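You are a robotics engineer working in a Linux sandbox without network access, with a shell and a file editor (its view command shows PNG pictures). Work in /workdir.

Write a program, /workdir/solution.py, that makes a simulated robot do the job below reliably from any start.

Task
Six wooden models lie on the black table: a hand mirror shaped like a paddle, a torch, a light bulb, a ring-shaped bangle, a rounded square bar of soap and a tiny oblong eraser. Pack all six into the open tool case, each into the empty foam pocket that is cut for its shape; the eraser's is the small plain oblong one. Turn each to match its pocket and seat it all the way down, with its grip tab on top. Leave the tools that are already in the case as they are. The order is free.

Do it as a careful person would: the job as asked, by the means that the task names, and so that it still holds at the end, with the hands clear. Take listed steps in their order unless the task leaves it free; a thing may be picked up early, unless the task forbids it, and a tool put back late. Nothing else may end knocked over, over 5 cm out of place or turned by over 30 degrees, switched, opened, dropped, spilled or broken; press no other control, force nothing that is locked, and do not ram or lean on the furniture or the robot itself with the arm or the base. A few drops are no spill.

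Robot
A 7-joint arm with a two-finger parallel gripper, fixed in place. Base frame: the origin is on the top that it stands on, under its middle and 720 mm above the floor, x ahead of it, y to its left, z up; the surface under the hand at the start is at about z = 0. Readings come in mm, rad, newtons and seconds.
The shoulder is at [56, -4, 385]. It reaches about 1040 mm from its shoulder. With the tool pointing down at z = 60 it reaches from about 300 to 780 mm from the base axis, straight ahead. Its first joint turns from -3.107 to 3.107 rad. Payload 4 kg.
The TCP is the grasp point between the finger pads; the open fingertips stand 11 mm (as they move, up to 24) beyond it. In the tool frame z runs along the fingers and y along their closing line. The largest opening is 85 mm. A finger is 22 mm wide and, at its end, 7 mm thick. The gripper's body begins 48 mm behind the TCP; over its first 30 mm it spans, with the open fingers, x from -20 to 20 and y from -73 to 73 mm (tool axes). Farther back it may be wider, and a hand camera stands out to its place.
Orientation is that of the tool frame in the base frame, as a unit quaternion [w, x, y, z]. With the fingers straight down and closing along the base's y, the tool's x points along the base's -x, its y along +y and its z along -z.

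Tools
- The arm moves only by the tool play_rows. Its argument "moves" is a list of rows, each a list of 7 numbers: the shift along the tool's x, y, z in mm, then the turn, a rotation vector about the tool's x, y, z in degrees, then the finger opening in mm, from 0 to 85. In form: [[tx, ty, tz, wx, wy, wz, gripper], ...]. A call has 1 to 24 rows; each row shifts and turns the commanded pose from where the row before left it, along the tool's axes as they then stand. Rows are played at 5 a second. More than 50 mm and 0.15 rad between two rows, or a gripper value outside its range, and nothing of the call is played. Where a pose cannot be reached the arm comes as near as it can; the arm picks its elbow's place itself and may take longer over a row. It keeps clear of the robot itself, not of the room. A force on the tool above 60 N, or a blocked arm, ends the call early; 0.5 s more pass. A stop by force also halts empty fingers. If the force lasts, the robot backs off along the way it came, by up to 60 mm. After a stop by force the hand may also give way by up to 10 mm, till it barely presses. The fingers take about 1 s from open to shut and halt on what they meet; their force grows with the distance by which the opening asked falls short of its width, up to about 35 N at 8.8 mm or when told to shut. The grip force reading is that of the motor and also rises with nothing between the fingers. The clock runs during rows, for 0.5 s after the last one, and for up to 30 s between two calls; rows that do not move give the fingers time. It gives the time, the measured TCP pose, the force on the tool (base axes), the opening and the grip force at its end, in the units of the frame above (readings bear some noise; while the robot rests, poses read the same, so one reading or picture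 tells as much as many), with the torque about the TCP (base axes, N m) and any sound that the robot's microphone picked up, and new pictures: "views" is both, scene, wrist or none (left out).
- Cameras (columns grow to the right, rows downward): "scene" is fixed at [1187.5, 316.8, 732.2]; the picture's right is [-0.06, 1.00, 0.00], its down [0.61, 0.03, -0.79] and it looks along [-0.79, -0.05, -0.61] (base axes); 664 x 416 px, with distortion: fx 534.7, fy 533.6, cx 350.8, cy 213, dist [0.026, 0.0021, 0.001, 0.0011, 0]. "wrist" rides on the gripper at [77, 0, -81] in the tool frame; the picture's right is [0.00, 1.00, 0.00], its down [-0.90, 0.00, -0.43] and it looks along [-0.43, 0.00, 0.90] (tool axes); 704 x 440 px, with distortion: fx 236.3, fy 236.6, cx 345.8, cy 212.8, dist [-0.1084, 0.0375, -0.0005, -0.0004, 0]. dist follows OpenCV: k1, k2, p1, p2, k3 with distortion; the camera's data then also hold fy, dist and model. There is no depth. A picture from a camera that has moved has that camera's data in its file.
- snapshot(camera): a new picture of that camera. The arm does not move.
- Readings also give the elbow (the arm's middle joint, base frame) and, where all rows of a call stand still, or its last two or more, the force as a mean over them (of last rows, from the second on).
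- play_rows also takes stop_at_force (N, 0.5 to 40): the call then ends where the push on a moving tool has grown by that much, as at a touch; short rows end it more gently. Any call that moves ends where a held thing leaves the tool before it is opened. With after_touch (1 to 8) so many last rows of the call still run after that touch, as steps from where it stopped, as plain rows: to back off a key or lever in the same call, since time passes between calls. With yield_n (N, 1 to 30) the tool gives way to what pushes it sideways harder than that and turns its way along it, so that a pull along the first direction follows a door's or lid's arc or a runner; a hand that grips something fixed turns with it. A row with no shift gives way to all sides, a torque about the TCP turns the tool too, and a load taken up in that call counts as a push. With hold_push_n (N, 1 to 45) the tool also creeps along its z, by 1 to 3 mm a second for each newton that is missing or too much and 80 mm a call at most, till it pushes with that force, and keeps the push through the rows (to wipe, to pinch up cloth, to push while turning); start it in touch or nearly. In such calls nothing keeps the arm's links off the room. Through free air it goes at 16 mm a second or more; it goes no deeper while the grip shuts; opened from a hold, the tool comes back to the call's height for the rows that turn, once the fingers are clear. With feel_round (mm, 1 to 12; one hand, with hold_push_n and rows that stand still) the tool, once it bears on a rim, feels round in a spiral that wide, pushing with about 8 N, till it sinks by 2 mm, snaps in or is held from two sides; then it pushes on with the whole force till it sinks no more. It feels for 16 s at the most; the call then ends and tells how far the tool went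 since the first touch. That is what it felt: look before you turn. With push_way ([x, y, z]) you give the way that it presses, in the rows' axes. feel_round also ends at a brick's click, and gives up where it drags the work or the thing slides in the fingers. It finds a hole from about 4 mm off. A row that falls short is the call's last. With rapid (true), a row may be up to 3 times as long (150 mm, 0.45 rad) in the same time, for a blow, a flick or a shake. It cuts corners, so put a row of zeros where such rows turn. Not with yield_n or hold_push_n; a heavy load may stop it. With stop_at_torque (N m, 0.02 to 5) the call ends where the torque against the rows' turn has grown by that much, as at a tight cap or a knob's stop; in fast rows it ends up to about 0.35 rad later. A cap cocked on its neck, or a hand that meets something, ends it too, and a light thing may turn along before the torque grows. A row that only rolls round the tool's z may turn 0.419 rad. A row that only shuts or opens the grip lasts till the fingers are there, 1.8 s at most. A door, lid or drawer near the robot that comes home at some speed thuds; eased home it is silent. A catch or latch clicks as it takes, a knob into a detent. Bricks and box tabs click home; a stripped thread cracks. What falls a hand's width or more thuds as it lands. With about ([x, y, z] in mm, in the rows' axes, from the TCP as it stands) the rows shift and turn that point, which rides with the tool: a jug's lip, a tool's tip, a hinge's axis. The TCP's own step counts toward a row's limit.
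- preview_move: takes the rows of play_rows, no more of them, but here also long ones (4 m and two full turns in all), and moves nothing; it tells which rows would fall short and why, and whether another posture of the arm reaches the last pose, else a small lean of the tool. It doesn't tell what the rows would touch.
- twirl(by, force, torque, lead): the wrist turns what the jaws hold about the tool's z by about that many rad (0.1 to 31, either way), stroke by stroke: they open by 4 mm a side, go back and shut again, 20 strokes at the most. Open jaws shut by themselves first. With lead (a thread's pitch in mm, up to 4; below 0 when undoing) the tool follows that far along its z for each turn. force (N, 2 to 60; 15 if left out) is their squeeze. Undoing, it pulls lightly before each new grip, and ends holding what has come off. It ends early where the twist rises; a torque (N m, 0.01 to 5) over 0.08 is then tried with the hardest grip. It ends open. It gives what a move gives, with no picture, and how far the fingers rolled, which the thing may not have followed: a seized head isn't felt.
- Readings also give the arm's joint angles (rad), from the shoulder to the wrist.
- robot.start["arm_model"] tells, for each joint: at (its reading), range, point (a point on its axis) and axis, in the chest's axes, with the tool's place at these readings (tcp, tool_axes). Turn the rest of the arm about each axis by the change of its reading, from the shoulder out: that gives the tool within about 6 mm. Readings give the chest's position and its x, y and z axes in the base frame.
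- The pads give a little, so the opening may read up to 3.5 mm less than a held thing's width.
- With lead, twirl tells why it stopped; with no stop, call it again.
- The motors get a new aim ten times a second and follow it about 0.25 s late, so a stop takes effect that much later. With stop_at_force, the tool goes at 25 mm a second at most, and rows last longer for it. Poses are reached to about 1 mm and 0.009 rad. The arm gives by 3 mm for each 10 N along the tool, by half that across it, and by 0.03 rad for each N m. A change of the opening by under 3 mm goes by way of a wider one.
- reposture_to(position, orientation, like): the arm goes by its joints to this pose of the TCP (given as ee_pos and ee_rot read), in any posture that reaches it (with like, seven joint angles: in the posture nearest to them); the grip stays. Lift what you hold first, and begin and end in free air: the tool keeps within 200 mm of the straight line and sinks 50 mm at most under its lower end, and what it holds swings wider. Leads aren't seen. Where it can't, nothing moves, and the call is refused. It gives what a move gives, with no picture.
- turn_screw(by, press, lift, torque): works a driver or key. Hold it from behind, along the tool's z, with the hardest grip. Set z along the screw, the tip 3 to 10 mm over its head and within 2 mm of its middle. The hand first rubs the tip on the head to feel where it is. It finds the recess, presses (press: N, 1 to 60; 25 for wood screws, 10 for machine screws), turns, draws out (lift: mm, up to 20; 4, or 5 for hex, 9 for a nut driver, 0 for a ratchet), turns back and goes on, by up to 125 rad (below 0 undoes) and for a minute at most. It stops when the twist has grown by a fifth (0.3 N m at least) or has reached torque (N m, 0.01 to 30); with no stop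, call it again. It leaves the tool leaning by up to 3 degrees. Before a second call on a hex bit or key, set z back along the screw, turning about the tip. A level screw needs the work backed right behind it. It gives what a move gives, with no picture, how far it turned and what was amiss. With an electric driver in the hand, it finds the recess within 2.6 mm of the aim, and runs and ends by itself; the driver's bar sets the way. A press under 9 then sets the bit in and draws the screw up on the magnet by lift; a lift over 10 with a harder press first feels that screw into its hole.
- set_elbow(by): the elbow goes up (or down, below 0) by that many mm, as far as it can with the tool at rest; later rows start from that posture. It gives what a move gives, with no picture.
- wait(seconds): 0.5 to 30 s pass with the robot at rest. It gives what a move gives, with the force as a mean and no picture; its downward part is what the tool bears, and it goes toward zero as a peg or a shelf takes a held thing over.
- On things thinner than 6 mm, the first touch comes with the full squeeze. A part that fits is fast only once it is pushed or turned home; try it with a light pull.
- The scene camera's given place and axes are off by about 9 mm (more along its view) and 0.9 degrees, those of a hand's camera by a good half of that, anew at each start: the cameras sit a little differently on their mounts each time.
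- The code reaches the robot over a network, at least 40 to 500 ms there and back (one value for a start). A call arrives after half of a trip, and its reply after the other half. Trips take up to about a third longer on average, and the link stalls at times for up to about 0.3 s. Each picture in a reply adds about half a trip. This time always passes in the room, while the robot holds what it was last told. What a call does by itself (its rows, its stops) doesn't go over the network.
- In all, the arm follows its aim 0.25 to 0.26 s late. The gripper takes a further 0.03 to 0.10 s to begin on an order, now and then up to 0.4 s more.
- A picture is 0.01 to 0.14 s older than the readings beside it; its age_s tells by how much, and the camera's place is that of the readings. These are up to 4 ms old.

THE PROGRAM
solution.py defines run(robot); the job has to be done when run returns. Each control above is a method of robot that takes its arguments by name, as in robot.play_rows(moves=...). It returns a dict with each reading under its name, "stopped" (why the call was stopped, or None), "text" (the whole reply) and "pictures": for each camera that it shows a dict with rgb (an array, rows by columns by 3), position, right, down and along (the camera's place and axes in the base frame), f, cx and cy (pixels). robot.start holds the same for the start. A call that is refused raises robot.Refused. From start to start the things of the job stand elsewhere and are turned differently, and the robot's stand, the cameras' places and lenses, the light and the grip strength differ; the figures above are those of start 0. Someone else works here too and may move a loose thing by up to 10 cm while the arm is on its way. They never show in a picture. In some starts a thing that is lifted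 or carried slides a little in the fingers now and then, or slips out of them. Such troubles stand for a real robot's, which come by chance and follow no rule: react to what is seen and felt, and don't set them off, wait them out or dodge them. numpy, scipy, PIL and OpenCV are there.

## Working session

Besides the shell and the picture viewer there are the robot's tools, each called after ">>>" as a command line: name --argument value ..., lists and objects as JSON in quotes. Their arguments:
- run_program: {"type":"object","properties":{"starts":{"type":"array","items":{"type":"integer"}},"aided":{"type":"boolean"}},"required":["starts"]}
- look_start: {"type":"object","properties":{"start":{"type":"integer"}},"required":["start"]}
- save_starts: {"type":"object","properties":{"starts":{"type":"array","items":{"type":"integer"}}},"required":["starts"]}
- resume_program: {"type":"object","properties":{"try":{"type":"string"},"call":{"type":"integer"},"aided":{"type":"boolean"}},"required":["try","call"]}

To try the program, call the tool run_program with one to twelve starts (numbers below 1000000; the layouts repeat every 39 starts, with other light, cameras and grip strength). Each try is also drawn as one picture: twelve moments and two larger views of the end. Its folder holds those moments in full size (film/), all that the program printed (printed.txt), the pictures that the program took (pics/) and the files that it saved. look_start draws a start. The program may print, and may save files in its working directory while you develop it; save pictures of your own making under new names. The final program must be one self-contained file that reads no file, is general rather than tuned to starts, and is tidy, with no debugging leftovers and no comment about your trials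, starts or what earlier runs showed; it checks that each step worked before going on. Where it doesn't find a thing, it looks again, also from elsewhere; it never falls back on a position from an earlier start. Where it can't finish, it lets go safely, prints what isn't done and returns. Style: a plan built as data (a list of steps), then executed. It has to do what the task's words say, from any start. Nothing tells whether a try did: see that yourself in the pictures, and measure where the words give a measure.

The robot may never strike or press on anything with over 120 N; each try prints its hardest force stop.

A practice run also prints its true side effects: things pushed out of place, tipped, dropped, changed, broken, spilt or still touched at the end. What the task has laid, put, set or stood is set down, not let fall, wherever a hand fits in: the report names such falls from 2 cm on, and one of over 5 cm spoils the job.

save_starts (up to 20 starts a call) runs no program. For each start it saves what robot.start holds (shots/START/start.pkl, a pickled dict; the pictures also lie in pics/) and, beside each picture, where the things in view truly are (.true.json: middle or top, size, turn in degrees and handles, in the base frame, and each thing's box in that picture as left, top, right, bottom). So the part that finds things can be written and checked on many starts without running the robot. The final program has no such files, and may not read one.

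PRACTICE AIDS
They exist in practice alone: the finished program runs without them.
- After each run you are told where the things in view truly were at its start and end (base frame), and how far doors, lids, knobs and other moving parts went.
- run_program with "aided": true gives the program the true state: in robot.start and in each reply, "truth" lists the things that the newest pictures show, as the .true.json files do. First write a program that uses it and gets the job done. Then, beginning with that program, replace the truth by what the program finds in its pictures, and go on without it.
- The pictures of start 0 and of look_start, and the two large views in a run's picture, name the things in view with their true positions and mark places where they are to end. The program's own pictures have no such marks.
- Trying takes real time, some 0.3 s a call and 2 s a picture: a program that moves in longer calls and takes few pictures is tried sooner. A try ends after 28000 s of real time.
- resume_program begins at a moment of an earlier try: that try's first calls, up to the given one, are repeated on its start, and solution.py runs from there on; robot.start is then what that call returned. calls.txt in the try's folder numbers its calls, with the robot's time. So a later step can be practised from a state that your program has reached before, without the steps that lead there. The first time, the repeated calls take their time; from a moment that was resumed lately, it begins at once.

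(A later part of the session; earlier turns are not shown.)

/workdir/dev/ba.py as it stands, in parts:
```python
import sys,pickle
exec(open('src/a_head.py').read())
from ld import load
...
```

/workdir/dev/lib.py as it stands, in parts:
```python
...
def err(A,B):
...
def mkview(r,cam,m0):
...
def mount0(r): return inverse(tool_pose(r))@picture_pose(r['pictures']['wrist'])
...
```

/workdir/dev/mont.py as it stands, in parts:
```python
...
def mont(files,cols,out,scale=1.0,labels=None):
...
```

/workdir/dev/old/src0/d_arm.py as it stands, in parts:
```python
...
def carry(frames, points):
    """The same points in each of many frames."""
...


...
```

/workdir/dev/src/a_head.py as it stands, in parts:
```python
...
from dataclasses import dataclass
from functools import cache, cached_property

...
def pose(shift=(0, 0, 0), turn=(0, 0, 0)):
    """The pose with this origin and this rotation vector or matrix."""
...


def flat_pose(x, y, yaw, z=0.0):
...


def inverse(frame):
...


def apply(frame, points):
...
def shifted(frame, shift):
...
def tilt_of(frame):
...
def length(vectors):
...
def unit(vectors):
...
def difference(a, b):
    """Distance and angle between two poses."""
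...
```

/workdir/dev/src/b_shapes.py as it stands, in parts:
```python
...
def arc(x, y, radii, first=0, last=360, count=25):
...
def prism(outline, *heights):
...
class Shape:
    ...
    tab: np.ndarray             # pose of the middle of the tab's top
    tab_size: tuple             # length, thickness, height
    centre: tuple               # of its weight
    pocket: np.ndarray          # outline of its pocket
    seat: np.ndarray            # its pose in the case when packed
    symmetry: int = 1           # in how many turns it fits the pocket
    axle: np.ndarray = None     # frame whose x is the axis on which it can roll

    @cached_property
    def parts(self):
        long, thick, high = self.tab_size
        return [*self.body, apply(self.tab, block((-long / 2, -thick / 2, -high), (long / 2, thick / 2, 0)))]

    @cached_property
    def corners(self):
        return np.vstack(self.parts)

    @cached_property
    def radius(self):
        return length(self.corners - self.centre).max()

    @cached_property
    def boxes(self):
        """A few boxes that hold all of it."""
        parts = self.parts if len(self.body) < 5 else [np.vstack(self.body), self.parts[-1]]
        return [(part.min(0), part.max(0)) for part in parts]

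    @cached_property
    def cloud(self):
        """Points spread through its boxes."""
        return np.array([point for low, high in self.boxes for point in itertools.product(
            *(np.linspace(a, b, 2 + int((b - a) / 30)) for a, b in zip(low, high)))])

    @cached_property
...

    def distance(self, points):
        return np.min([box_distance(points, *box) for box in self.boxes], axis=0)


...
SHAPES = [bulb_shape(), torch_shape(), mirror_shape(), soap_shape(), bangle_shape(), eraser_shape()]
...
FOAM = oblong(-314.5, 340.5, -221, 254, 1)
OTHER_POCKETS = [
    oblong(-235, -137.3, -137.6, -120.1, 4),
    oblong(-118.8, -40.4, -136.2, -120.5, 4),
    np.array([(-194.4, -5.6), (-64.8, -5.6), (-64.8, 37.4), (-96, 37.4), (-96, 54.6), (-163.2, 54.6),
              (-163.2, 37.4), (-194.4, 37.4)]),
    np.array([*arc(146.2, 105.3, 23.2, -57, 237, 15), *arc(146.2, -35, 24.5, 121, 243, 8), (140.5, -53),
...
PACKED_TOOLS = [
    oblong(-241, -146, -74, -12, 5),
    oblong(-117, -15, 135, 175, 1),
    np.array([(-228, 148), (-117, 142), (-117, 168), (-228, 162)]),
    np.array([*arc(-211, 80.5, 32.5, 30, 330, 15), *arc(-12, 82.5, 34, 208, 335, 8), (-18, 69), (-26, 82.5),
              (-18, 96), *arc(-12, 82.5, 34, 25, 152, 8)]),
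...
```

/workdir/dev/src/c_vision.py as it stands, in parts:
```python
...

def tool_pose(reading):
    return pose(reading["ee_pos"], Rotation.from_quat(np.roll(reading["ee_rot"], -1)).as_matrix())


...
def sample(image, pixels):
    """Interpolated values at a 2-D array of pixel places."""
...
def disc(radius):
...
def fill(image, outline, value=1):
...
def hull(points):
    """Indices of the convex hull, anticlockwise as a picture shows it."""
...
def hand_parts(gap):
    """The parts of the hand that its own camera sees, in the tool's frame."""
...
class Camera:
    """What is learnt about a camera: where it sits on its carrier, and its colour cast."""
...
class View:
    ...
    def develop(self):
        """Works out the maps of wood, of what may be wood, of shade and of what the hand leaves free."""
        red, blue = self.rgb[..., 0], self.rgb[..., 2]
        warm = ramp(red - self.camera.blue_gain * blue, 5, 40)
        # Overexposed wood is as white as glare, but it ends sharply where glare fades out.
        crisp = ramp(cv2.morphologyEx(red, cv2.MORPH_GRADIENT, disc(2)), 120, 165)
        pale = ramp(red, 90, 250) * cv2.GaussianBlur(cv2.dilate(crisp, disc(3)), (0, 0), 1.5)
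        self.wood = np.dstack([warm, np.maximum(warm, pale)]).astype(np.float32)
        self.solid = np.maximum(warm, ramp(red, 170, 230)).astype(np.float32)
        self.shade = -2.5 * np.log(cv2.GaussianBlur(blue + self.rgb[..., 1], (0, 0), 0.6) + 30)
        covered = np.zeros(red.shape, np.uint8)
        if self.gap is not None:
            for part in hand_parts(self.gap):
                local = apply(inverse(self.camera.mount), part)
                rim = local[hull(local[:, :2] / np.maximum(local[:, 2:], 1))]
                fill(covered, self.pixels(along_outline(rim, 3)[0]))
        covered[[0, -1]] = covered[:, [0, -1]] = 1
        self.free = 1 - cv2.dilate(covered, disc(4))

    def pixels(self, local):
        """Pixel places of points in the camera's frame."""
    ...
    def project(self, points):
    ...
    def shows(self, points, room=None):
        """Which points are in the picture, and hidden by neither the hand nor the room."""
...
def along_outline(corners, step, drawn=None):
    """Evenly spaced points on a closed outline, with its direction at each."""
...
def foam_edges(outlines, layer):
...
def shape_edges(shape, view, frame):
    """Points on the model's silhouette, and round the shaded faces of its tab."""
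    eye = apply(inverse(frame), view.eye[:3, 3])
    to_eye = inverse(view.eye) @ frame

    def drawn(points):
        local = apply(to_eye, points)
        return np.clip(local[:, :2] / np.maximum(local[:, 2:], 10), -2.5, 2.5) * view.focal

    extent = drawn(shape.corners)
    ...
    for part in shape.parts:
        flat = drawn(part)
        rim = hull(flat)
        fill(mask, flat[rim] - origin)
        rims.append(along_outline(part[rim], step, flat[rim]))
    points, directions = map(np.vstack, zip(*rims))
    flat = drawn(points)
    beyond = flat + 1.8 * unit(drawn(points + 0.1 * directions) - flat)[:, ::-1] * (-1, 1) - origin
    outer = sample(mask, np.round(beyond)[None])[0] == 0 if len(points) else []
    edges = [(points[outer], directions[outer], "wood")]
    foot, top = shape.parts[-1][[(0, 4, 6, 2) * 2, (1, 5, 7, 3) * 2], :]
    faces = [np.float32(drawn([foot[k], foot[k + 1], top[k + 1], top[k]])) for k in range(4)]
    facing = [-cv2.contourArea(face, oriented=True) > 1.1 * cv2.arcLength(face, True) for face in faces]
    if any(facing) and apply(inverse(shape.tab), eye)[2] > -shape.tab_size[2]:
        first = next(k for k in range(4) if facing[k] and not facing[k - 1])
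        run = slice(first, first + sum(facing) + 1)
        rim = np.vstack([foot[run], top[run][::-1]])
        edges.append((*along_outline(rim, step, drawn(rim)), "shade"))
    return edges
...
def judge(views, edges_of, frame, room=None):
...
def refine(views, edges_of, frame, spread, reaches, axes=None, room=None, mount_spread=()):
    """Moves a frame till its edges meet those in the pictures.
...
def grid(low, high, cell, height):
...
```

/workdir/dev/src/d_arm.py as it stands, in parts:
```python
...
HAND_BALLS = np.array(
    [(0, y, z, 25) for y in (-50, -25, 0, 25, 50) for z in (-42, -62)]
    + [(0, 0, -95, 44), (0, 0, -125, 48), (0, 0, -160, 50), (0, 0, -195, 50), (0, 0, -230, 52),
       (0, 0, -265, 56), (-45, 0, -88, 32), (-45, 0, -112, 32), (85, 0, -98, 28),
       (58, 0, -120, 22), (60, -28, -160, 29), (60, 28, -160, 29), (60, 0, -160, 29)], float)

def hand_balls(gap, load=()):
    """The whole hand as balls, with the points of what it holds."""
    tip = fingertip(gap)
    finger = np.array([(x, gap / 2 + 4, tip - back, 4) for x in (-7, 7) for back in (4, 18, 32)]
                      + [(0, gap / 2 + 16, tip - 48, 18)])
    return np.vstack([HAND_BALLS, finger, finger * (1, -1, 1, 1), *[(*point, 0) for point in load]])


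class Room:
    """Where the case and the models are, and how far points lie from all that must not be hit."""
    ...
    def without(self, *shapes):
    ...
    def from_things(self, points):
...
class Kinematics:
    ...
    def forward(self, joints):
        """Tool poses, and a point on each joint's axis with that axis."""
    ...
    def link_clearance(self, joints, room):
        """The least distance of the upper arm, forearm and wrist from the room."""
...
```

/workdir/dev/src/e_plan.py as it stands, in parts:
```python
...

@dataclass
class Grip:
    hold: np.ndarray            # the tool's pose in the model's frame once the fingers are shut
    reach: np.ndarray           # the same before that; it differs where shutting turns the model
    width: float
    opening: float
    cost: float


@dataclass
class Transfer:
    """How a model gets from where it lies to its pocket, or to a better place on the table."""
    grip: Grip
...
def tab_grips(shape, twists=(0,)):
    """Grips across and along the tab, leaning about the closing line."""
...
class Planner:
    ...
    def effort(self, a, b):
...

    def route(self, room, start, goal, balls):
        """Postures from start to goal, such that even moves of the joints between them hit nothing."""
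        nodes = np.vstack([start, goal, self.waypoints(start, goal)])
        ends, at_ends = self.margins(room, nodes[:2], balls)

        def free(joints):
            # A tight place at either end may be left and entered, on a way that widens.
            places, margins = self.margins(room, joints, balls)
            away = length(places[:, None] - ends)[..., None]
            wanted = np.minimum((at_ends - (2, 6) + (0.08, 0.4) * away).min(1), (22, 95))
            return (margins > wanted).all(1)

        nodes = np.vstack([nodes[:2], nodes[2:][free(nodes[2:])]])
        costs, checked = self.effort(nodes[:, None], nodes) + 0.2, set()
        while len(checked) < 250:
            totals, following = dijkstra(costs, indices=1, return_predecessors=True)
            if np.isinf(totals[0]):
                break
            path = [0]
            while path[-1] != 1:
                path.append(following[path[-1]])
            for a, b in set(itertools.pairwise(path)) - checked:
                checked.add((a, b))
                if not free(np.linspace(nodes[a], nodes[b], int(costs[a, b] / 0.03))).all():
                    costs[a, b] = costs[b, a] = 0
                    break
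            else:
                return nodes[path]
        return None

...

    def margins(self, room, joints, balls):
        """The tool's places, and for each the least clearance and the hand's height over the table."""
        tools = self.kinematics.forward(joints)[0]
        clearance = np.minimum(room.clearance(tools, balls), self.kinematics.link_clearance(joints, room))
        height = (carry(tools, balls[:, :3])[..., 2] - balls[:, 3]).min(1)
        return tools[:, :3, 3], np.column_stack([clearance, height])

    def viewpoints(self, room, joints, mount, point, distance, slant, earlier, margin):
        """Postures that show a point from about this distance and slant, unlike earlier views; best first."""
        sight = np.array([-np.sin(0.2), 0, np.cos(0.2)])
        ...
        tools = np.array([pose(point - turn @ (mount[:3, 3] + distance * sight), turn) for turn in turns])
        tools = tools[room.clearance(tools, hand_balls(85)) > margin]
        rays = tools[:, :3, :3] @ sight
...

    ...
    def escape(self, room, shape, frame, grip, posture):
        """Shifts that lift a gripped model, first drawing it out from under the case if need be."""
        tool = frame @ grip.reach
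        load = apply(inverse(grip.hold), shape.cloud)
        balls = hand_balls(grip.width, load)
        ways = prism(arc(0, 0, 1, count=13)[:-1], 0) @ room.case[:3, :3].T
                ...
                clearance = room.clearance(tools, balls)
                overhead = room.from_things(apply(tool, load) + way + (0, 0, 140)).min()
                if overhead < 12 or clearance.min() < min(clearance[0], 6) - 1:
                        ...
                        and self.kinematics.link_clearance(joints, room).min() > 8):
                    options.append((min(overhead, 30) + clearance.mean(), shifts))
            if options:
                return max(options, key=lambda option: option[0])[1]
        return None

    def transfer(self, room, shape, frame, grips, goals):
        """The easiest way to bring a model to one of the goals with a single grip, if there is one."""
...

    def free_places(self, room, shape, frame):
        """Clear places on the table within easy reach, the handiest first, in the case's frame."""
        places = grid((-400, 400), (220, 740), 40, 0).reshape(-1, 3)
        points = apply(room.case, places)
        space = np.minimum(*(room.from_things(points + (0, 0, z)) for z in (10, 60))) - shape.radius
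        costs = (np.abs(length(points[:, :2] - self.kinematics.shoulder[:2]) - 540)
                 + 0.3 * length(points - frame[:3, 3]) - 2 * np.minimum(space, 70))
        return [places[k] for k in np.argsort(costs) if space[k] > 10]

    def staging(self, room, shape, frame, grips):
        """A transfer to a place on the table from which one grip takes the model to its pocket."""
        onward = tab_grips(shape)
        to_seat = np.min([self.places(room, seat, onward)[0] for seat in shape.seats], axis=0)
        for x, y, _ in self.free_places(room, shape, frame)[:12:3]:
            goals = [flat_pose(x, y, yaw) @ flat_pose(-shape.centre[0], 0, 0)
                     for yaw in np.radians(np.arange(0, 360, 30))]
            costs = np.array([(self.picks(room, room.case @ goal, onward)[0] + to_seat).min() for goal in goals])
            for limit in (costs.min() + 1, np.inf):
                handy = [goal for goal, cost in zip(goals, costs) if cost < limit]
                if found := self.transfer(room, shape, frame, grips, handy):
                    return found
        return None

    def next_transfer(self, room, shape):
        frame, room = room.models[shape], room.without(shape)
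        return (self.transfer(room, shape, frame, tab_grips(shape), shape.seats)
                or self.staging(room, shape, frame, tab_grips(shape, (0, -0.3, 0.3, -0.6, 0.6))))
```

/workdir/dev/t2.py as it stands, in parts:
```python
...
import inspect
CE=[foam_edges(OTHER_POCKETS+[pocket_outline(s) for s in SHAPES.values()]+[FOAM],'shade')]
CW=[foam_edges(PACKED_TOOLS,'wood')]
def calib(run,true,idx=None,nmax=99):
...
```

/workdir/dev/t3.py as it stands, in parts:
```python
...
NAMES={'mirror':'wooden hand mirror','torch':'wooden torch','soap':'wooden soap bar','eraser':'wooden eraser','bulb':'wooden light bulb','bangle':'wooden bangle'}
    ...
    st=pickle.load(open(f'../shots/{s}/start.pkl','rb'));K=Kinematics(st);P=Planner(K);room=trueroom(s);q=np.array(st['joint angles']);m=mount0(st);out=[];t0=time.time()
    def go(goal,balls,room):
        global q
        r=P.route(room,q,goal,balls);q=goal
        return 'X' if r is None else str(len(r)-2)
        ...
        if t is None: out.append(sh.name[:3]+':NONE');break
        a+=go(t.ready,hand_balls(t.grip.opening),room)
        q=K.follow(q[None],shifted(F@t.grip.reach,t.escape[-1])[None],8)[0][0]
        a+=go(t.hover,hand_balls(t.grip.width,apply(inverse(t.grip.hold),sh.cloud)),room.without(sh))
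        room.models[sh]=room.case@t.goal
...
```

View /workdir/dev/m1.png

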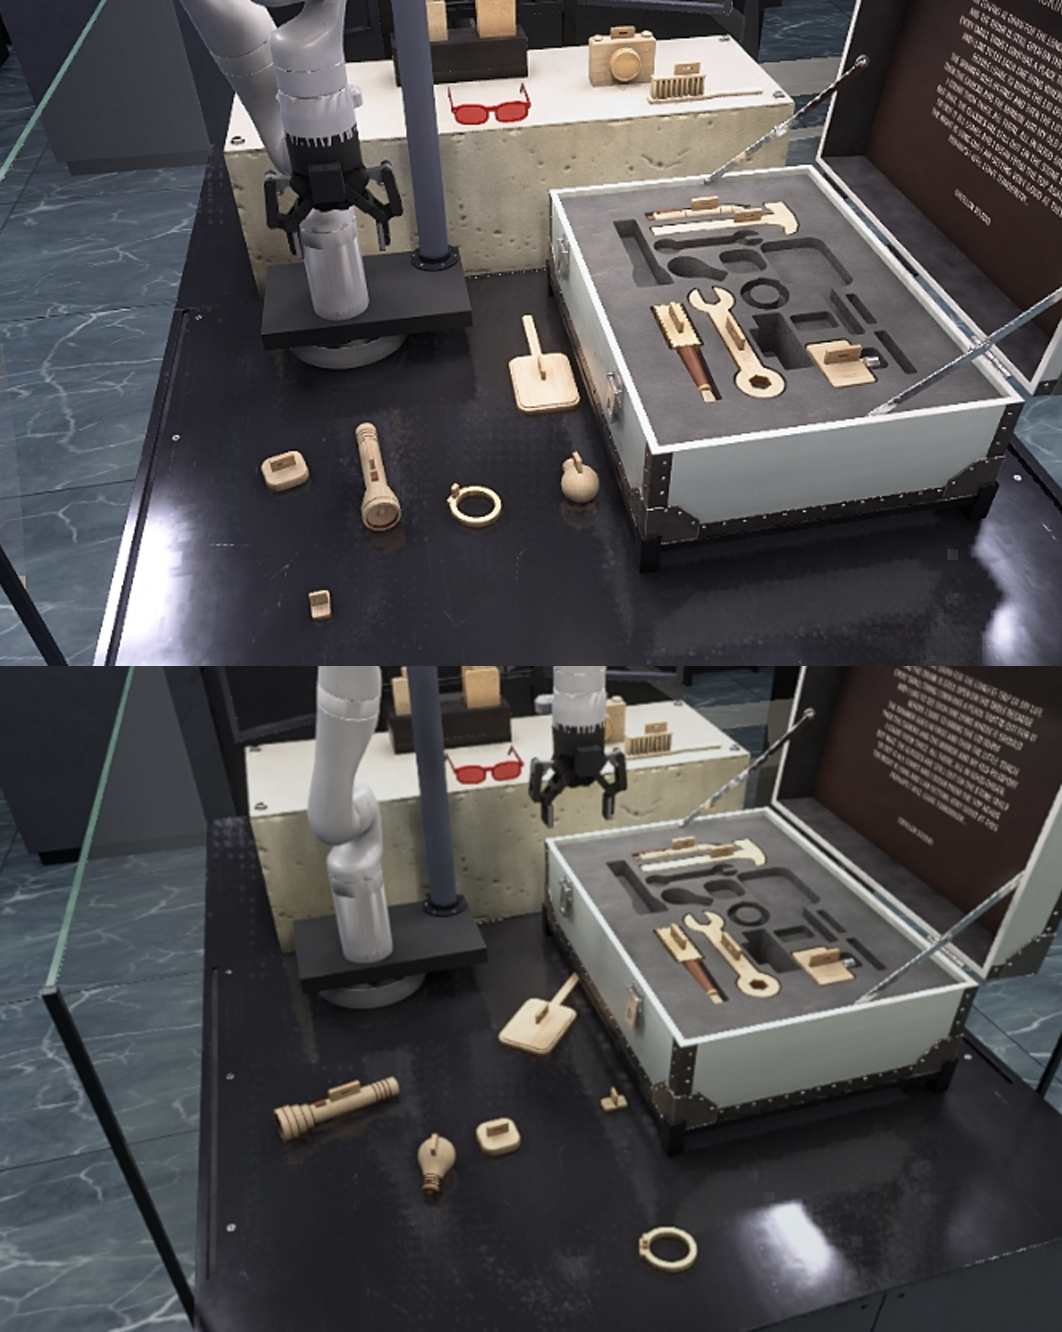

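```bash
cd /workdir/dev; export OMP_NUM_THREADS=1 OPENBLAS_NUM_THREADS=1
python - <<'EOF'
p='src/e_plan.py';s=open(p).read()
a=s.index('    def free_places');b=s.index('    def next_transfer')
s=s[:a]+'''    def free_places(self, room, shape, frame):
        """Clear places on the table, the handiest first, each as the poses in which the model fits there."""
        spots = grid((-520, 400), (220, 740), 40, 0).reshape(-1, 3)
        points = apply(room.case, spots)
        space = np.minimum(*(room.from_things(points + (0, 0, z)) for z in (10, 60)))
        costs = (np.abs(length(points[:, :2] - self.kinematics.shoulder[:2]) - 540)
                 + 0.3 * length(points - frame[:3, 3]) - 2 * np.minimum(space, shape.radius + 70))
        tried = []
        for spot in spots[np.argsort(costs)]:
            if all(length(spot - other) > 90 for other in tried):
                tried.append(spot)
                goals = np.array([pose(spot, (0, 0, yaw)) @ flat_pose(-shape.centre[0], 0, 0)
                                  for yaw in np.radians(np.arange(0, 360, 30))])
                clear = room.from_things(carry(room.case @ goals, shape.cloud)).min(1) > 30
                if clear.any():
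                    yield goals[clear]

    def staging(self, room, shape, frame, picks):
        """A transfer to a place on the table from which one grip takes the model to its pocket."""
        onward = tab_grips(shape)
        to_seat = np.min([self.places(room, seat, onward)[0] for seat in shape.seats], axis=0)
        best = np.argsort(to_seat + [grip.cost for grip in onward])[:16]
        onward, to_seat = [onward[k] for k in best], to_seat[best]
        for goals in itertools.islice(self.free_places(room, shape, frame), 6):
            costs = [(self.picks(room, room.case @ goal, onward)[0] + to_seat).min() for goal in goals]
            if found := self.transfer(room, shape, frame, picks, zip(goals, costs)):
                return found
        return None

    def next_transfer(self, room, shape):
        """Straight to the pocket where one grip serves both ends; else by way of the table."""
        frame, room = room.models[shape], room.without(shape)
        grips = tab_grips(shape, (0, -0.3, 0.3, -0.6, 0.6))
        picks = [pick for pick in zip(*self.picks(room, frame, grips), grips) if np.isfinite(pick[0])]
        picks.sort(key=lambda pick: pick[0])
        true = [pick for pick in picks if np.allclose(pick[2].hold, pick[2].reach)]
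        return (self.transfer(room, shape, frame, true, [(seat, 0) for seat in shape.seats])
                or self.staging(room, shape, frame, picks[:40]))

'''
a=s.index('    def transfer');b=s.index('    def free_places')
s=s[:a]+'''    def transfer(self, room, shape, frame, picks, goals):
        """The easiest way, if there is one, from a pick to a goal; both come with their costs."""
        options = []
        for goal, goal_cost in goals if picks else ():
            places = zip(*self.places(room, goal, [grip for _, _, grip in picks]))
            options += [(cost + more + goal_cost + 0.2 * self.effort(ready, hover), grip, ready, goal, hover)
                        for (cost, ready, grip), (more, hover) in zip(picks, places)
                        if np.isfinite(more + goal_cost)]
        for _, grip, ready, goal, hover in sorted(options, key=lambda option: option[0])[:12]:
            shifts, lifted = self.escape(room, shape, frame, grip, ready)
            if shifts and self.route(room, lifted, hover, grip.width, Load(shape, grip.hold)) is not None:
                return Transfer(grip, ready, shifts, goal, hover)
        return None

'''+s[b:]
s=s.replace('''        """Shifts that lift a gripped model, first drawing it out from under the case if need be."""
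        tool = frame @ grip.reach
        load = apply(inverse(grip.hold), shape.cloud)
''','''        """Shifts that lift a gripped model, out from under the case if need be, and the posture after them."""
        tool, load = frame @ grip.reach, Load(shape, grip.hold)
''').replace("apply(tool, load) + way","apply(tool, load.points) + way")
s=s.replace('''clearance.mean(), shifts))
            if options:
                return max(options, key=lambda option: option[0])[1]
        return None
''','''clearance.mean(), shifts, joints[-1]))
            if options:
                return max(options, key=lambda option: option[0])[1:]
        return None, None
''')
s=s.replace('''def route(self, room, start, goal, balls):''','''def route(self, room, start, goal, gap, load=None):''')
s=s.replace('self.margins(room, nodes[:2], balls)','self.margins(room, nodes[:2], gap, load)').replace('self.margins(room, joints, balls)','self.margins(room, joints, gap, load)')
s=s.replace('(at_ends - (2, 6) + (0.08, 0.4) * away).min(1), (22, 95))','(at_ends - (2, 6, 0) + (0.08, 0.4, 0) * away).min(1), (22, 95, 0.8))')
a=s.index('    def margins');b=s.index('    def viewpoints')
s=s[:a]+'''    def margins(self, room, joints, gap, load):
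        """The tool's places, each with the least clearance, the height over the table and how level a load is."""
        tools, balls = self.kinematics.forward(joints)[0], hand_balls(gap, load)
        clearance = np.minimum(room.clearance(tools, balls), self.kinematics.link_clearance(joints, room))
        height = (carry(tools, balls[:, :3])[..., 2] - balls[:, 3]).min(1)
        level = tools[:, 2, :3] @ load.hold[2, :3] if load else np.ones(len(tools))
        return tools[:, :3, 3], np.column_stack([clearance, height, level])

'''+s[b:]
open(p,'w').write(s)
p='src/d_arm.py';s=open(p).read()
s=s.replace('''def hand_balls(gap, load=()):''','''@dataclass
class Load:
    """A model in the fingers."""
    shape: Shape
    hold: np.ndarray            # the tool's pose in the model's frame

    @property
    def points(self):
        return apply(inverse(self.hold), self.shape.cloud)


def hand_balls(gap, load=None):''')
s=s.replace("    return np.vstack([HAND_BALLS, finger, finger * (1, -1, 1, 1), *[(*point, 0) for point in load]])","""    held = [np.pad(load.points, ((0, 0), (0, 1)))] if load else []
    return np.vstack([HAND_BALLS, finger, finger * (1, -1, 1, 1), *held])""")
open(p,'w').write(s)
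p='t3.py';s=open(p).read()
s=s.replace('def go(goal,balls,room)','def go(goal,gap,room,load=None)').replace('q,goal,balls)','q,goal,gap,load)').replace('hand_balls(85)','85').replace('hand_balls(t.grip.opening)','t.grip.opening').replace('hand_balls(t.grip.width,apply(inverse(t.grip.hold),sh.cloud)),room.without(sh)','t.grip.width,room.without(sh),Load(sh,t.grip.hold)')
open(p,'w').write(s)
EOF
(timeout 560 python t3.py $(seq 0 13) > o1.txt &  timeout 560 python t3.py $(seq 14 27) > o2.txt; wait); cat o1.txt o2.txt | grep -E 'X|NONE|\*'
```

```text
1 0 bul:S-5/001 tor:S25/001* tor:S5/011 mir:S-0/111 soa:S15/111 ban:S-0/111 era:E15/111 5
3 0 bul:S-0/001 tor:S-0/101 mir:S30tw>50/111* mir:S-0/111 soa:S-0/111 ban:S5/111 era:S-0/111 4
4 0 bul:E40>25/111* bul:S10/111 tor:S-15/111 mir:S45tw>80/123* mir:E20/111 soa:S-15/111 ban:S10/111 era:S45/111 17
5 0 bul:S35/132* bul:E20/011 tor:S25/111 mir:S-0/111* mir:E45/121 soa:S50/111 ban:S-5/112* ban:E25/001 era:E15/111 17
6 0 bul:S5/011 tor:S25/001* tor:S-0/111 mir:S-0/111 soa:S10/111 ban:S-0/111 era:S-5/111 4
8 0 bul:S-25/111* bul:E-20/011 tor:S25/111 mir:S5/101* mir:E40/111 soa:E45/121 ban:S20/112* ban:E25/122 era:S30/122 15
9 0 bul:E25/102 tor:S10/111 mir:E-15>80/111* mir:S20/001 soa:S15/111 ban:E50/121 era:S30/111 8
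11 0 bul:S10/001 tor:S15/111 mir:S5>80/133* mir:E20/012 soa:S5/111 ban:S20/111* ban:S10/111 era:E40>25/112 22
12 1 bul:S5/001 tor:E15/111 mir:S-25tw>120/112* mir:S20/001 soa:S25/101 ban:S5/111 era:S-25/111 19
16 0 bul:S-0/001 tor:E50/111* tor:S5/111 mir:S30/112 soa:E30/101 ban:E-25/112 era:S-0/111 5
19 0 bul:S20/001* bul:E-20/111 tor:S25/111 mir:S-5/111* mir:E50/121 soa:S40/122 ban:S-15/112* ban:E20/011 era:S30/111 20
21 0 bul:S-25/001 tor:E40/111* tor:S5/111 mir:S-5>50/111 soa:S5/101 ban:S-5/111 era:S-0/111 4
22 0 bul:S5/011 tor:S15/101 mir:E50/111* mir:S-5/111 soa:S20/111 ban:S-10/111 era:S-0/102 5
24 0 bul:S5/001 tor:S30tw/111* tor:S5/111 mir:S-5>80/111 soa:E20/111 ban:S-0/111 era:S-15/111 4
26 0 bul:S-0/101 tor:S40tw/111* tor:S15/111 mir:S35tw>170/101* mir:S-10/112 soa:E15/111 ban:S-0/111 era:S-35/111 19
```

```bash
cd /workdir/dev; export OMP_NUM_THREADS=1 OPENBLAS_NUM_THREADS=1
python - <<'EOF'
p='src/b_shapes.py';s=open(p).read()
s=s.replace('''    def distance(self, points):''','''    @cached_property
    def rests(self):
        """The poses in which it can lie with its centre over the origin, upright first."""
        if self.axle is not None:
            rolls = (0, 0.5, -0.5, 1, -1, 1.5, -1.5, 2, -2)
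            frames = [self.axle @ pose(turn=(roll, 0, 0)) @ inverse(self.axle) for roll in rolls]
        else:
            planes = ConvexHull(self.corners - self.centre).equations
            downs, heights = planes[:, :3], -planes[:, 3]
            stable = ((downs * heights[:, None]) @ downs.T - heights).max(1) < 0.01
            frames = [np.eye(4)]
            for down in downs[stable]:
                if all(frame[2, :3] @ down > -0.9 for frame in frames):
                    turn = Rotation.align_vectors([(0, 0, -1)], [down])[0].as_matrix()
                    frames.append(pose((0, 0, -(self.corners @ turn[2]).min()), turn))
        return [shifted(frame, -apply(frame, self.centre) * (1, 1, 0)) for frame in frames]

    def distance(self, points):''')
open(p,'w').write(s)
p='src/c_vision.py';s=open(p).read()
s=s.replace('''        covered = np.zeros(red.shape, np.uint8)
        if self.gap is not None:
            for part in hand_parts(self.gap):
                local = apply(inverse(self.camera.mount), part)
                rim = local[hull(local[:, :2] / np.maximum(local[:, 2:], 1))]
                fill(covered, self.pixels(along_outline(rim, 3)[0]))
        covered[[0, -1]] = covered[:, [0, -1]] = 1
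        self.free = 1 - cv2.dilate(covered, disc(4))
''','''        self.free = np.pad(np.ones_like(red, bool)[5:-5, 5:-5], 5)
        if self.gap is not None:
            self.free &= ~self.cover(hand_parts(self.gap), self.carrier)

    def cover(self, parts, frame):
        """The pixels that convex parts take up, with a small border."""
        covered = np.zeros(self.rgb.shape[:2], np.uint8)
        for part in parts:
            local = apply(inverse(self.eye) @ frame, part)
            if local[:, 2].min() > 5:
                fill(covered, self.pixels(along_outline(local[hull(local[:, :2] / local[:, 2:])], 3)[0]))
        return cv2.dilate(covered, disc(4)) > 0
''')
s+='''

def fit_case(views, case, spread, reaches, empty, mount_spread=()):
    """Fits the rims of the foam and of its empty pockets."""
    edges = [foam_edges([FOAM, *OTHER_POCKETS, *map(pocket_outline, empty)], "shade")]
    if reaches[0] > 6:
        edges.append(foam_edges(PACKED_TOOLS, "wood"))
    return refine(views, lambda view, frame: edges, case, spread, reaches, mount_spread=mount_spread)


def fit_model(shape, views, frame, room, reaches=(8, 6, 4, 3, 2)):
    """Fits a model that lies still: true to the table, or any way in the case."""
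    axes, spread = pose(apply(frame, shape.centre)), (8, 8, 0.5, 0.003, 0.003, 0.2)
    if frame[2, 3] > 100:
        spread = (6, 6, 6, 0.2, 0.2, 0.2)
    elif shape.axle is not None:
        axle = frame @ shape.axle
        across = unit(np.cross((0, 0, 1), axle[:3, 0]))
        axes = pose(axle[:3, 3], np.column_stack([axle[:3, 0], across, np.cross(axle[:3, 0], across)]))
        spread = (8, 8, 1.5, 0.3, 0.03, 0.2)
    elif tilt_of(frame) > 0.15:
        spread = (8, 8, 2, 0.15, 0.15, 0.2)
    return refine(views, partial(shape_edges, shape), frame, spread, reaches, axes, room)


def wood_patches(views, room, level):
    """Middle and radius of each patch on the table or foam that all views show as unknown wood."""
    low, high = (FOAM.min(0) + 8, FOAM.max(0) - 8) if level else np.array(TABLE)
    ground = apply(room.case, grid(low, high, 3, level + 7))
    wood, seen = np.uint8(room.without(*SHAPES).from_things(ground) > 3), False
    for view in views:
        solid, eye = view.solid.copy(), view.eye[:3, 3]
        for shape, frame in room.models.items():
            solid[view.cover(shape.parts, frame)] = 0
        shown = view.shows(ground, room) & (length(ground - eye) < 2.4 * (eye[2] - level))
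        wood &= ~shown | (sample(solid, view.project(ground)) > 0.5)
        seen = seen | shown
    packed = np.zeros_like(wood)
    for outline in PACKED_TOOLS if level else ():
        fill(packed, (outline - low) / 3)
    wood = cv2.morphologyEx(wood & seen & ~cv2.dilate(packed, disc(2)), cv2.MORPH_CLOSE, disc(2))
    count, labels = cv2.connectedComponents(wood)
    patches = [np.float32(ground[labels == label][:, :2]) for label in range(1, count)]
    circles = [cv2.minEnclosingCircle(points) for points in patches if len(points) > 30]
    return [(np.array([*middle, level]), radius) for middle, radius in circles]


def guess_poses(shape, views, room, middle, radius, rests):
    """Poses near a patch in which the model's shadow from each eye matches the wood; best first."""
    cell = max(1.5, shape.radius / 45)
    half, slide = cell * round((shape.radius + 55) / cell), cell * round(min(0.8 * radius + 6, 130) / cell)
    ground = middle + grid([-half - slide] * 2, [half + slide] * 2, cell, 0)
    maps = [np.float32(view.shows(ground, room) * (sample(view.solid, view.project(ground)) - 0.5))
            for view in views]
    guesses = []
    for rest, yaw in itertools.product(rests, np.radians(np.arange(0, 360, 7.5 if shape.radius > 80 else 15))):
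        frame, match = pose(middle, (0, 0, yaw)) @ rest, 0
        for view, wood in zip(views, maps):
            eye, shadow = view.eye[:3, 3], np.zeros([round(2 * half / cell)] * 2, np.uint8)
            for part in shape.parts:
                rays = apply(frame, part) - eye
                flat = (eye - middle + rays * (middle[2] - eye[2]) / rays[:, 2:])[:, :2]
                fill(shadow, (flat[hull(flat)] + half) / cell)
            border = cv2.dilate(shadow, disc(4)) - shadow
            template = np.float32(shadow / max(shadow.sum(), 1) - border / max(border.sum(), 1))
            match = match + cv2.matchTemplate(wood, template, cv2.TM_CCORR) / len(views)
        _, score, _, place = cv2.minMaxLoc(match)
        guesses.append((score, shifted(frame, (*(np.array(place) * cell - slide), 0))))
    return sorted(guesses, key=lambda guess: -guess[0])


def find_models(shapes, views, room, level=0, tipped=False):
    """The poses of those of the models that the views show on the table or the foam."""
    fits = []
    for middle, radius in wood_patches(views, room.without(*shapes), level):
        around = middle + prism(arc(0, 0, 0.7 * radius, count=9), 7)
        near = sorted((view for view in views if view.shows(around, room).mean() > 0.5),
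                      key=lambda view: length(view.eye[:3, 3] - middle))[:3]
        for shape in shapes:
            if near and radius > 0.4 * shape.radius:
                guesses = guess_poses(shape, near[:2], room, middle, radius, shape.rests[:None if tipped else 1])
                fits += [(fit_model(shape, near, frame, room), shape) for match, frame in guesses[:6]
                         if match > max(0.35, guesses[0][0] - 0.1)]
    found = {}
    for fit, shape in sorted(fits, key=lambda item: -item[0].score):
        taken = any(other.distance(apply(inverse(frame) @ fit.frame, shape.centre)) < 0
                    for other, frame in found.items())
        if fit.score > GOOD_FIT and shape not in found and not taken:
            found[shape] = fit.frame
    return found

'''
s=s.replace('''def tool_pose(reading):''','''GOOD_FIT = 0.55                 # the score from which a fit is believed


def tool_pose(reading):''')
open(p,'w').write(s)
p='src/a_head.py';s=open(p).read()
s=s.replace('cache, cached_property','cache, cached_property, partial')
open(p,'w').write(s)
EOF
sed -i 's/SHAPES.values()/SHAPES/' t2.py
cat > t5.py <<'EOF'
from t2 import *
from t3 import NAMES
import lib
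FITS=[]
_f=lib.fit_model
def fm(shape,*a,**k):
    f=_f(shape,*a,**k);FITS.append((shape,f));return f
lib.fit_model=fm
for run,c,nm in (('004_start3',flat_pose(500,-150,0),99),('004_start27',flat_pose(500,-50,0),20)):
    L,cam,m,_,f=calib(run,c,None,nm);room=Room(f.frame)
    T={x['name']:x for t,r in L[::-1] for x in r.get('truth',[])}
    TF={sh:flat_pose(*T[NAMES[sh.name]]['centre'][:2],np.radians(T[NAMES[sh.name]]['yaw']+90*(sh.name=='eraser'))) for sh in SHAPES}
    V=[mkview(r,cam,m) for t,r in L if t.startswith('wooden') and r['pictures']['wrist']['position'][2]>380][::3]
    t0=time.time();FITS.clear();F=find_models(SHAPES,V,room);print(len(V),'views',round(time.time()-t0,1),'s',len(wood_patches(V,room,0)),'patches')
    for sh in SHAPES:
        print(sh.name,err(F[sh],TF[sh]) if sh in F else None,'true',max([round(f.score,2) for s,f in FITS if s is sh and difference(f.frame,TF[sh])[0]<15],default=0),'false',max([round(f.score,2) for s,f in FITS if s is sh and difference(f.frame,TF[sh])[0]>30],default=0))
    for sh in SHAPES:
        V=[mkview(r,cam,m) for t,r in L if t==NAMES[sh.name] and r['pictures']['wrist']['position'][2]<380 and not r['stopped']]
        for i in range(0,len(V)-3,2):
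            t0=time.time();FITS.clear();G=find_models([sh],[V[i],V[i+3]],Room(room.case,F),0,True)
            print('  ',sh.name,round(time.time()-t0,1),err(G[sh],TF[sh]) if G else None,[(round(float(f.score),2),int(np.degrees(difference(f.frame,TF[sh])[1]))) for s,f in FITS][:8])
EOF
python t5.py
```

```text
004_start3 None [-0.57 -0.24 -0.73 -0.1   0.09 -0.05] [-4.44  0.82  0.71 -0.36  0.17  0.16] 0.89 1.08
4 views 6.0 s 6 patches
bulb None true 0.5 false 0.51
torch [ 0.84  2.4   0.73  3.59 -0.26 -0.49] true 0.81 false 0.23
mirror [-0.88 -0.26  0.13 -0.04 -0.   -0.29] true 0.91 false 0
soap [ 0.74 -0.45  0.24  0.    0.    0.11] true 0.83 false 0.36
bangle [ 1.32  0.16  0.36 -0.    0.01 -0.64] true 0.82 false 0
eraser [  -0.71   -0.07   -0.05    0.     -0.01 -179.9 ] true 0.92 false 0.41
   bulb 2.8 [  3.32   1.37   2.74 -28.3   -0.94  10.93] [(0.01, 156), (0.0, 137), (0.0, 122), (0.06, 90), (0.0, 112), (0.05, 97), (0.74, 30), (0.74, 30)]
   torch 2.6 [-0.08  0.88  0.08  0.75 -0.03 -0.34] [(0.92, 0), (0.81, 15), (0.79, 110), (0.75, 11), (0.8, 119), (0.79, 97), (0.0, 118), (0.0, 43)]
   torch 1.8 [-0.21  1.09  0.04  0.43 -0.15 -0.38] [(0.82, 117), (0.91, 0), (0.82, 116), (0.74, 28), (0.68, 11), (0.69, 19)]
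   soap 2.2 [  0.08   0.08  -0.35  -0.    -0.   -90.16] [(0.3, 173), (0.3, 145), (0.31, 172), (0.31, 144), (0.3, 138), (0.3, 169), (0.94, 179), (0.95, 90)]
   soap 1.8 [  0.38   0.18   0.35  -0.01   0.06 179.97] [(0.21, 127), (0.21, 170), (0.35, 172), (0.35, 135), (0.36, 173), (0.36, 136), (0.96, 179), (0.68, 90)]
   bangle 3.2 [ 0.59 -0.33  0.5   0.03 -0.02  0.52] [(0.0, 141), (0.0, 154), (0.0, 122), (0.0, 117), (0.01, 107), (0.0, 109), (0.0, 117), (0.0, 169)]
   bangle 2.9 [ 0.4  -0.34  0.51  0.01  0.06  0.48] [(0.13, 90), (0.12, 152), (0.02, 165), (0.12, 89), (0.11, 98), (0.12, 167), (0.91, 0), (0.91, 0)]
   eraser 2.3 [-0.45 -0.18  0.06 -0.04 -0.02  0.13] [(0.47, 122), (0.47, 168), (0.44, 131), (0.44, 166), (0.56, 104), (0.56, 179), (0.25, 179), (0.25, 179)]
   eraser 1.9 [-0.15 -0.2   0.12  0.01 -0.    0.1 ] [(0.34, 119), (0.34, 172), (0.34, 119), (0.34, 172), (0.35, 173), (0.35, 100), (0.0, 61), (0.0, 119)]
004_start27 None [-0.23  0.2  -0.91 -0.01  0.04 -0.03] [ 0.48  1.61  9.27  0.55 -0.52  0.22] 0.87 1.047
3 views 5.5 s 7 patches
bulb [-0.05 -0.24  1.48  0.08  0.59 -0.49] true 0.84 false 0.47
torch [ 1.69 -0.91  0.92 -2.33  0.04 -0.36] true 0.86 false 0
mirror [-0.81  0.   -0.49 -0.01 -0.08 -0.1 ] true 0.89 false 0.0
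soap [ 0.13 -0.21  0.17  0.02 -0.02  0.14] true 0.89 false 0.4
bangle [ 0.78 -0.15 -0.    0.01  0.02  0.7 ] true 0.75 false 0.33
eraser [  -0.81    0.78    0.08    0.01   -0.01 -179.48] true 0.74 false 0.45
   soap 2.5 [ -0.1    0.05  -0.79  -0.02  -0.01 -89.69] [(0.11, 73), (0.11, 106), (0.15, 49), (0.15, 130), (0.24, 139), (0.24, 170), (0.0, 13), (0.0, 166)]
   soap 2.4 [  -0.04   -0.15   -0.15    0.03   -0.04 -179.42] [(0.18, 16), (0.18, 163), (0.29, 7), (0.29, 172), (0.22, 69), (0.22, 110), (0.3, 153), (0.3, 168)]
   bangle 3.2 [ 0.59 -0.05  0.62 -0.02 -0.04  1.12] [(0.93, 0), (0.93, 1), (0.93, 0), (0.71, 179), (0.91, 178), (0.85, 177), (0.0, 159), (0.03, 121)]
   bangle 1.7 [ 0.52 -0.07  0.4  -0.03  0.03  0.96] [(0.89, 1), (0.89, 1), (0.9, 0), (0.69, 179)]
   eraser 1.2 [ 0.17  0.04  0.45  0.   -0.    0.87] [(0.0, 145), (0.0, 100), (0.0, 180), (0.0, 180), (0.0, 158), (0.0, 133), (0.86, 179), (0.86, 0)]
```

```bash
cd /workdir/dev; export OMP_NUM_THREADS=1 OPENBLAS_NUM_THREADS=1
cat > t6.py <<'EOF'
from t2 import *
from t3 import NAMES
S={s.name:s for s in SHAPES};ims=[]
for run,c,nm in (('004_start3',flat_pose(500,-150,0),99),('004_start27',flat_pose(500,-50,0),20)):
    L=load(run);m=mount0(L[0][1]);cam=Camera(m)
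    T={x['name']:x for t,r in L[::-1] for x in r.get('truth',[])}
    for n in ('soap','bangle'):
        V=[mkview(r,cam,m) for t,r in L if t==NAMES[n] and r['pictures']['wrist']['position'][2]<380 and not r['stopped']]
        row=[]
        for v in V[:7]:
            u=v.project(np.array(T[NAMES[n]]['centre'],float));im=cv2.getRectSubPix(v.rgb.astype(np.uint8)[...,::-1].copy(),(130,130),tuple(map(float,u)));row.append(cv2.resize(im,(220,220),interpolation=cv2.INTER_CUBIC))
        ims+=(row+[row[0]*0]*7)[:7]
mont(ims,7,'m1.png')
EOF
python t6.py
```

```text
(no output)
```

View /workdir/dev/m1.png

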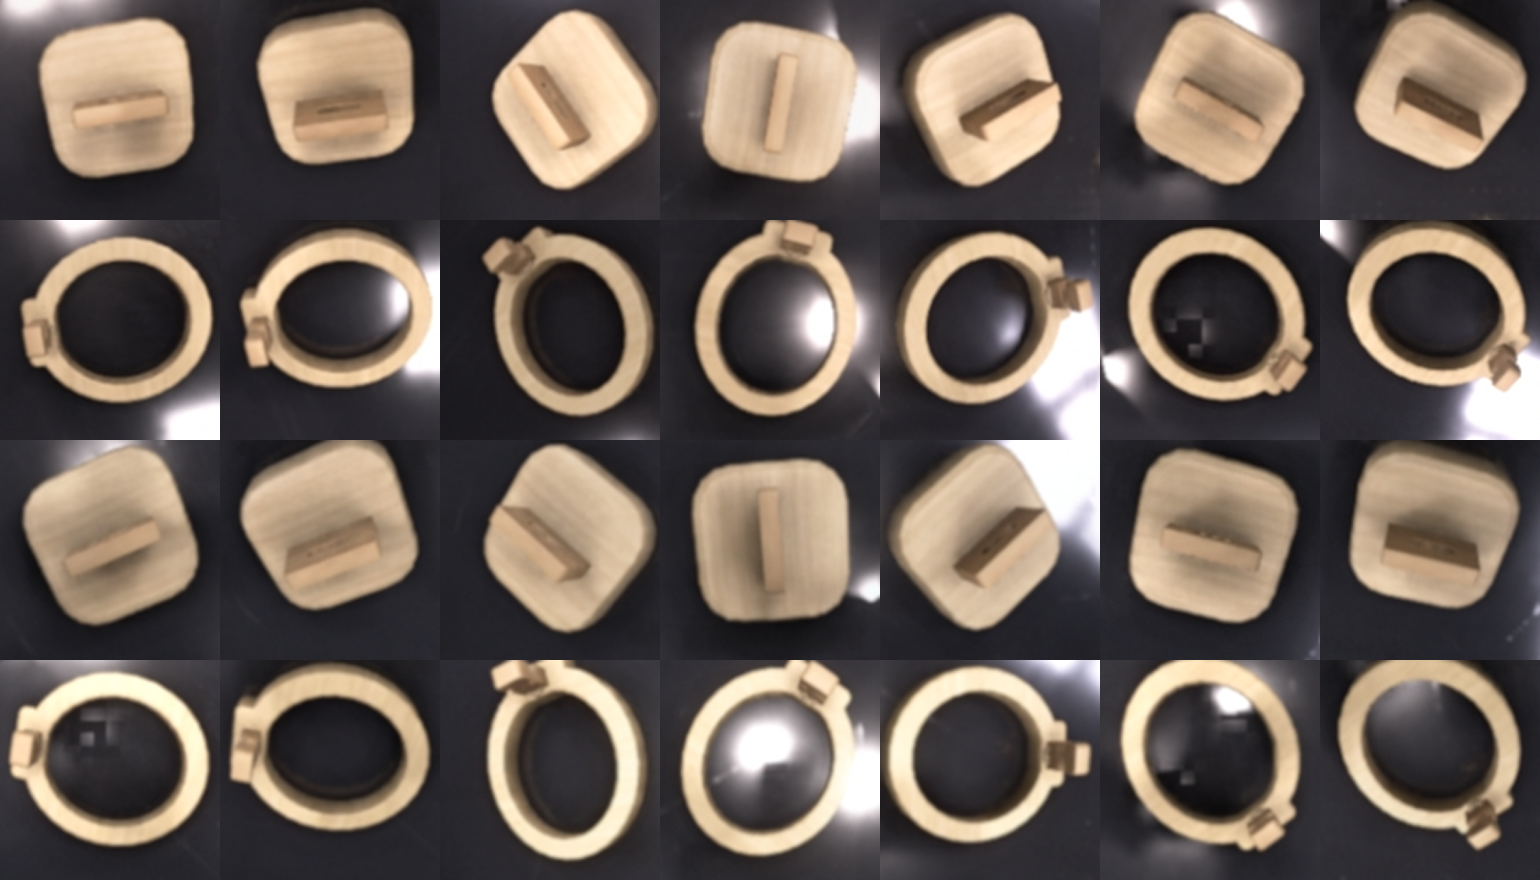

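```bash
cd /workdir/dev; export OMP_NUM_THREADS=1 OPENBLAS_NUM_THREADS=1
python - <<'EOF'
p='src/c_vision.py';s=open(p).read()
s=s.replace('''    """Points on the model's silhouette, and round the shaded faces of its tab."""''','''    """Points on the silhouette of the model's body, on that of its tab, and round the tab's shaded faces."""''')
s=s.replace('''    outer = sample(mask, np.round(beyond)[None])[0] == 0 if len(points) else []
    edges = [(points[outer], directions[outer], "wood")]
''','''    column, row = np.round(beyond).astype(int).T
    outer, on_tab = mask[row, column] == 0, np.arange(len(points))[::-1] < len(rims[-1][0])
    edges = [(points[which], directions[which], "wood") for which in (outer & ~on_tab, outer & on_tab)]
''')
s=s.replace('''def wood_patches(''','''def tab_score(shape, views, frame, room):
    return judge(views, lambda view, frame: shape_edges(shape, view, frame)[1:], frame, room).score


def wood_patches(''')
a=s.index('def find_models')
s=s[:a]+'''def find_models(shapes, views, room, level=0, tipped=False):
    """The poses of those of the models that the views show on the table or the foam."""
    fits = []
    for middle, radius in wood_patches(views, room.without(*shapes), level):
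        around = middle + prism(arc(0, 0, 0.7 * radius, count=9), 7)
        near = sorted((view for view in views if view.shows(around, room).mean() > 0.5),
                      key=lambda view: length(view.eye[:3, 3] - middle))[:3]
        for shape in shapes:
            if not near or radius < 0.4 * shape.radius:
                continue
            guesses = guess_poses(shape, near[:2], room, middle, radius, shape.rests[:None if tipped else 1])
            guesses = [frame for match, frame in guesses if match > max(0.35, guesses[0][0] - 0.15)]
            for frame in guesses[:6] + [frame for frame in guesses[6:] if tilt_of(frame) < 0.1][:2]:
                fit = fit_model(shape, near, frame, room)
                if fit.score > GOOD_FIT:
                    fits.append((fit.score + 0.3 * tab_score(shape, near, fit.frame, room), shape, fit.frame))
    found = {}
    for _, shape, frame in sorted(fits, key=lambda fit: -fit[0]):
        if shape not in found and all(other.distance(apply(inverse(place) @ frame, shape.centre)) > 0
                                      for other, place in found.items()):
            found[shape] = frame
    return found

'''
open(p,'w').write(s)
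s=open('t5.py').read()
s=s.replace("f=_f(shape,*a,**k);FITS","f=_f(shape,*a,**k);f.tab=tab_score(shape,a[0],f.frame,a[2]);FITS").replace("[(round(float(f.score),2),int(np.degrees(difference(f.frame,TF[sh])[1]))) for s,f in FITS][:8]","[(round(float(f.score),2),round(float(f.tab),2),int(np.degrees(difference(f.frame,TF[sh])[1]))) for s,f in FITS if f.score>.5][:8]")
open('t5.py','w').write(s)
EOF
python t5.py | grep '^  '
```

```text
   bulb 3.0 [  3.32   1.37   2.74 -28.3   -0.94  10.93] [(0.74, 0.46, 30), (0.74, 0.46, 30), (0.67, 0.03, 3), (0.56, 0.03, 75), (0.53, 0.08, 51), (0.7, 0.12, 109), (0.67, 0.02, 3)]
   torch 2.9 [-0.08  0.89  0.08  0.76 -0.02 -0.34] [(0.92, 0.92, 0), (0.81, 0.46, 15), (0.79, 0.0, 110), (0.75, 0.21, 11), (0.8, 0.0, 119), (0.79, 0.0, 97), (0.92, 0.93, 0)]
   torch 2.0 [-0.21  1.09  0.04  0.43 -0.15 -0.38] [(0.82, 0.31, 117), (0.91, 0.92, 0), (0.82, 0.31, 116), (0.74, 0.08, 28), (0.68, 0.16, 11), (0.69, 0.22, 19), (0.91, 0.92, 0)]
   soap 2.8 [ 0.07  0.06 -0.34  0.03 -0.   -0.14] [(0.94, 0.87, 179), (0.95, 0.0, 90), (0.94, 0.87, 0), (0.95, 0.0, 89), (0.93, 0.0, 176), (0.93, 0.0, 176), (0.94, 0.87, 179), (0.96, 0.0, 90)]
   soap 2.3 [  0.38   0.18   0.35  -0.01   0.06 179.97] [(0.96, 0.94, 179), (0.68, 0.04, 90), (0.96, 0.94, 0), (0.68, 0.04, 89), (0.68, 0.04, 90), (0.68, 0.04, 89), (0.96, 0.94, 179), (0.96, 0.94, 0)]
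   bangle 3.7 [ 0.59 -0.33  0.5   0.03 -0.02  0.52] [(0.93, 0.92, 0), (0.93, 0.92, 0), (0.71, 0.0, 179), (0.92, 0.8, 178), (0.7, 0.0, 178), (0.93, 0.91, 0), (0.7, 0.01, 179), (0.9, 0.82, 2)]
   bangle 3.4 [ 0.4  -0.34  0.51  0.01  0.06  0.48] [(0.91, 0.83, 0), (0.91, 0.83, 0), (0.71, 0.06, 178), (0.71, 0.09, 178), (0.88, 0.73, 1), (0.71, 0.05, 177), (0.86, 0.64, 3), (0.7, 0.1, 175)]
   eraser 3.1 [-0.45 -0.18  0.06 -0.04 -0.02  0.13] [(0.56, 0.4, 104), (0.56, 0.4, 179), (0.88, 0.63, 0), (0.88, 0.63, 179), (0.68, 0.78, 178), (0.68, 0.78, 131), (0.68, 0.75, 132), (0.68, 0.75, 179)]
   eraser 2.2 [-0.15 -0.2   0.12  0.01 -0.    0.1 ] [(0.9, 0.81, 0), (0.9, 0.81, 179), (0.77, 0.61, 179), (0.77, 0.61, 144), (0.9, 0.81, 0), (0.9, 0.81, 179), (0.9, 0.81, 0), (0.9, 0.81, 179)]
   soap 3.0 [  -0.1     0.06   -0.79   -0.01   -0.06 -179.72] [(0.9, 0.45, 0), (0.98, 0.0, 90), (0.9, 0.45, 179), (0.98, 0.0, 89), (0.95, 0.0, 172), (0.9, 0.0, 171), (0.98, 0.0, 89), (0.9, 0.45, 0)]
   soap 2.9 [  -0.04   -0.15   -0.15    0.03   -0.04 -179.42] [(0.93, 0.83, 0), (0.93, 0.83, 179), (0.79, 0.01, 90), (0.79, 0.01, 89), (0.93, 0.83, 0), (0.93, 0.83, 179), (0.79, 0.01, 89), (0.79, 0.01, 90)]
   bangle 3.6 [ 0.59 -0.05  0.62 -0.02 -0.04  0.99] [(0.93, 0.96, 0), (0.93, 0.96, 1), (0.93, 0.96, 0), (0.71, 0.01, 179), (0.91, 0.78, 178), (0.85, 0.06, 177), (0.71, 0.01, 179), (0.71, 0.01, 178)]
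   bangle 1.9 [ 0.52 -0.07  0.4  -0.03  0.03  0.96] [(0.89, 0.82, 1), (0.89, 0.83, 1), (0.9, 0.83, 0), (0.69, 0.03, 179), (0.68, 0.03, 177), (0.68, 0.02, 177)]
   eraser 1.4 [ 0.18  0.04  0.45  0.   -0.    0.93] [(0.86, 0.84, 179), (0.86, 0.84, 0), (0.86, 0.84, 179), (0.86, 0.84, 0), (0.58, 0.73, 176), (0.58, 0.73, 127), (0.86, 0.84, 179), (0.86, 0.84, 0)]
```

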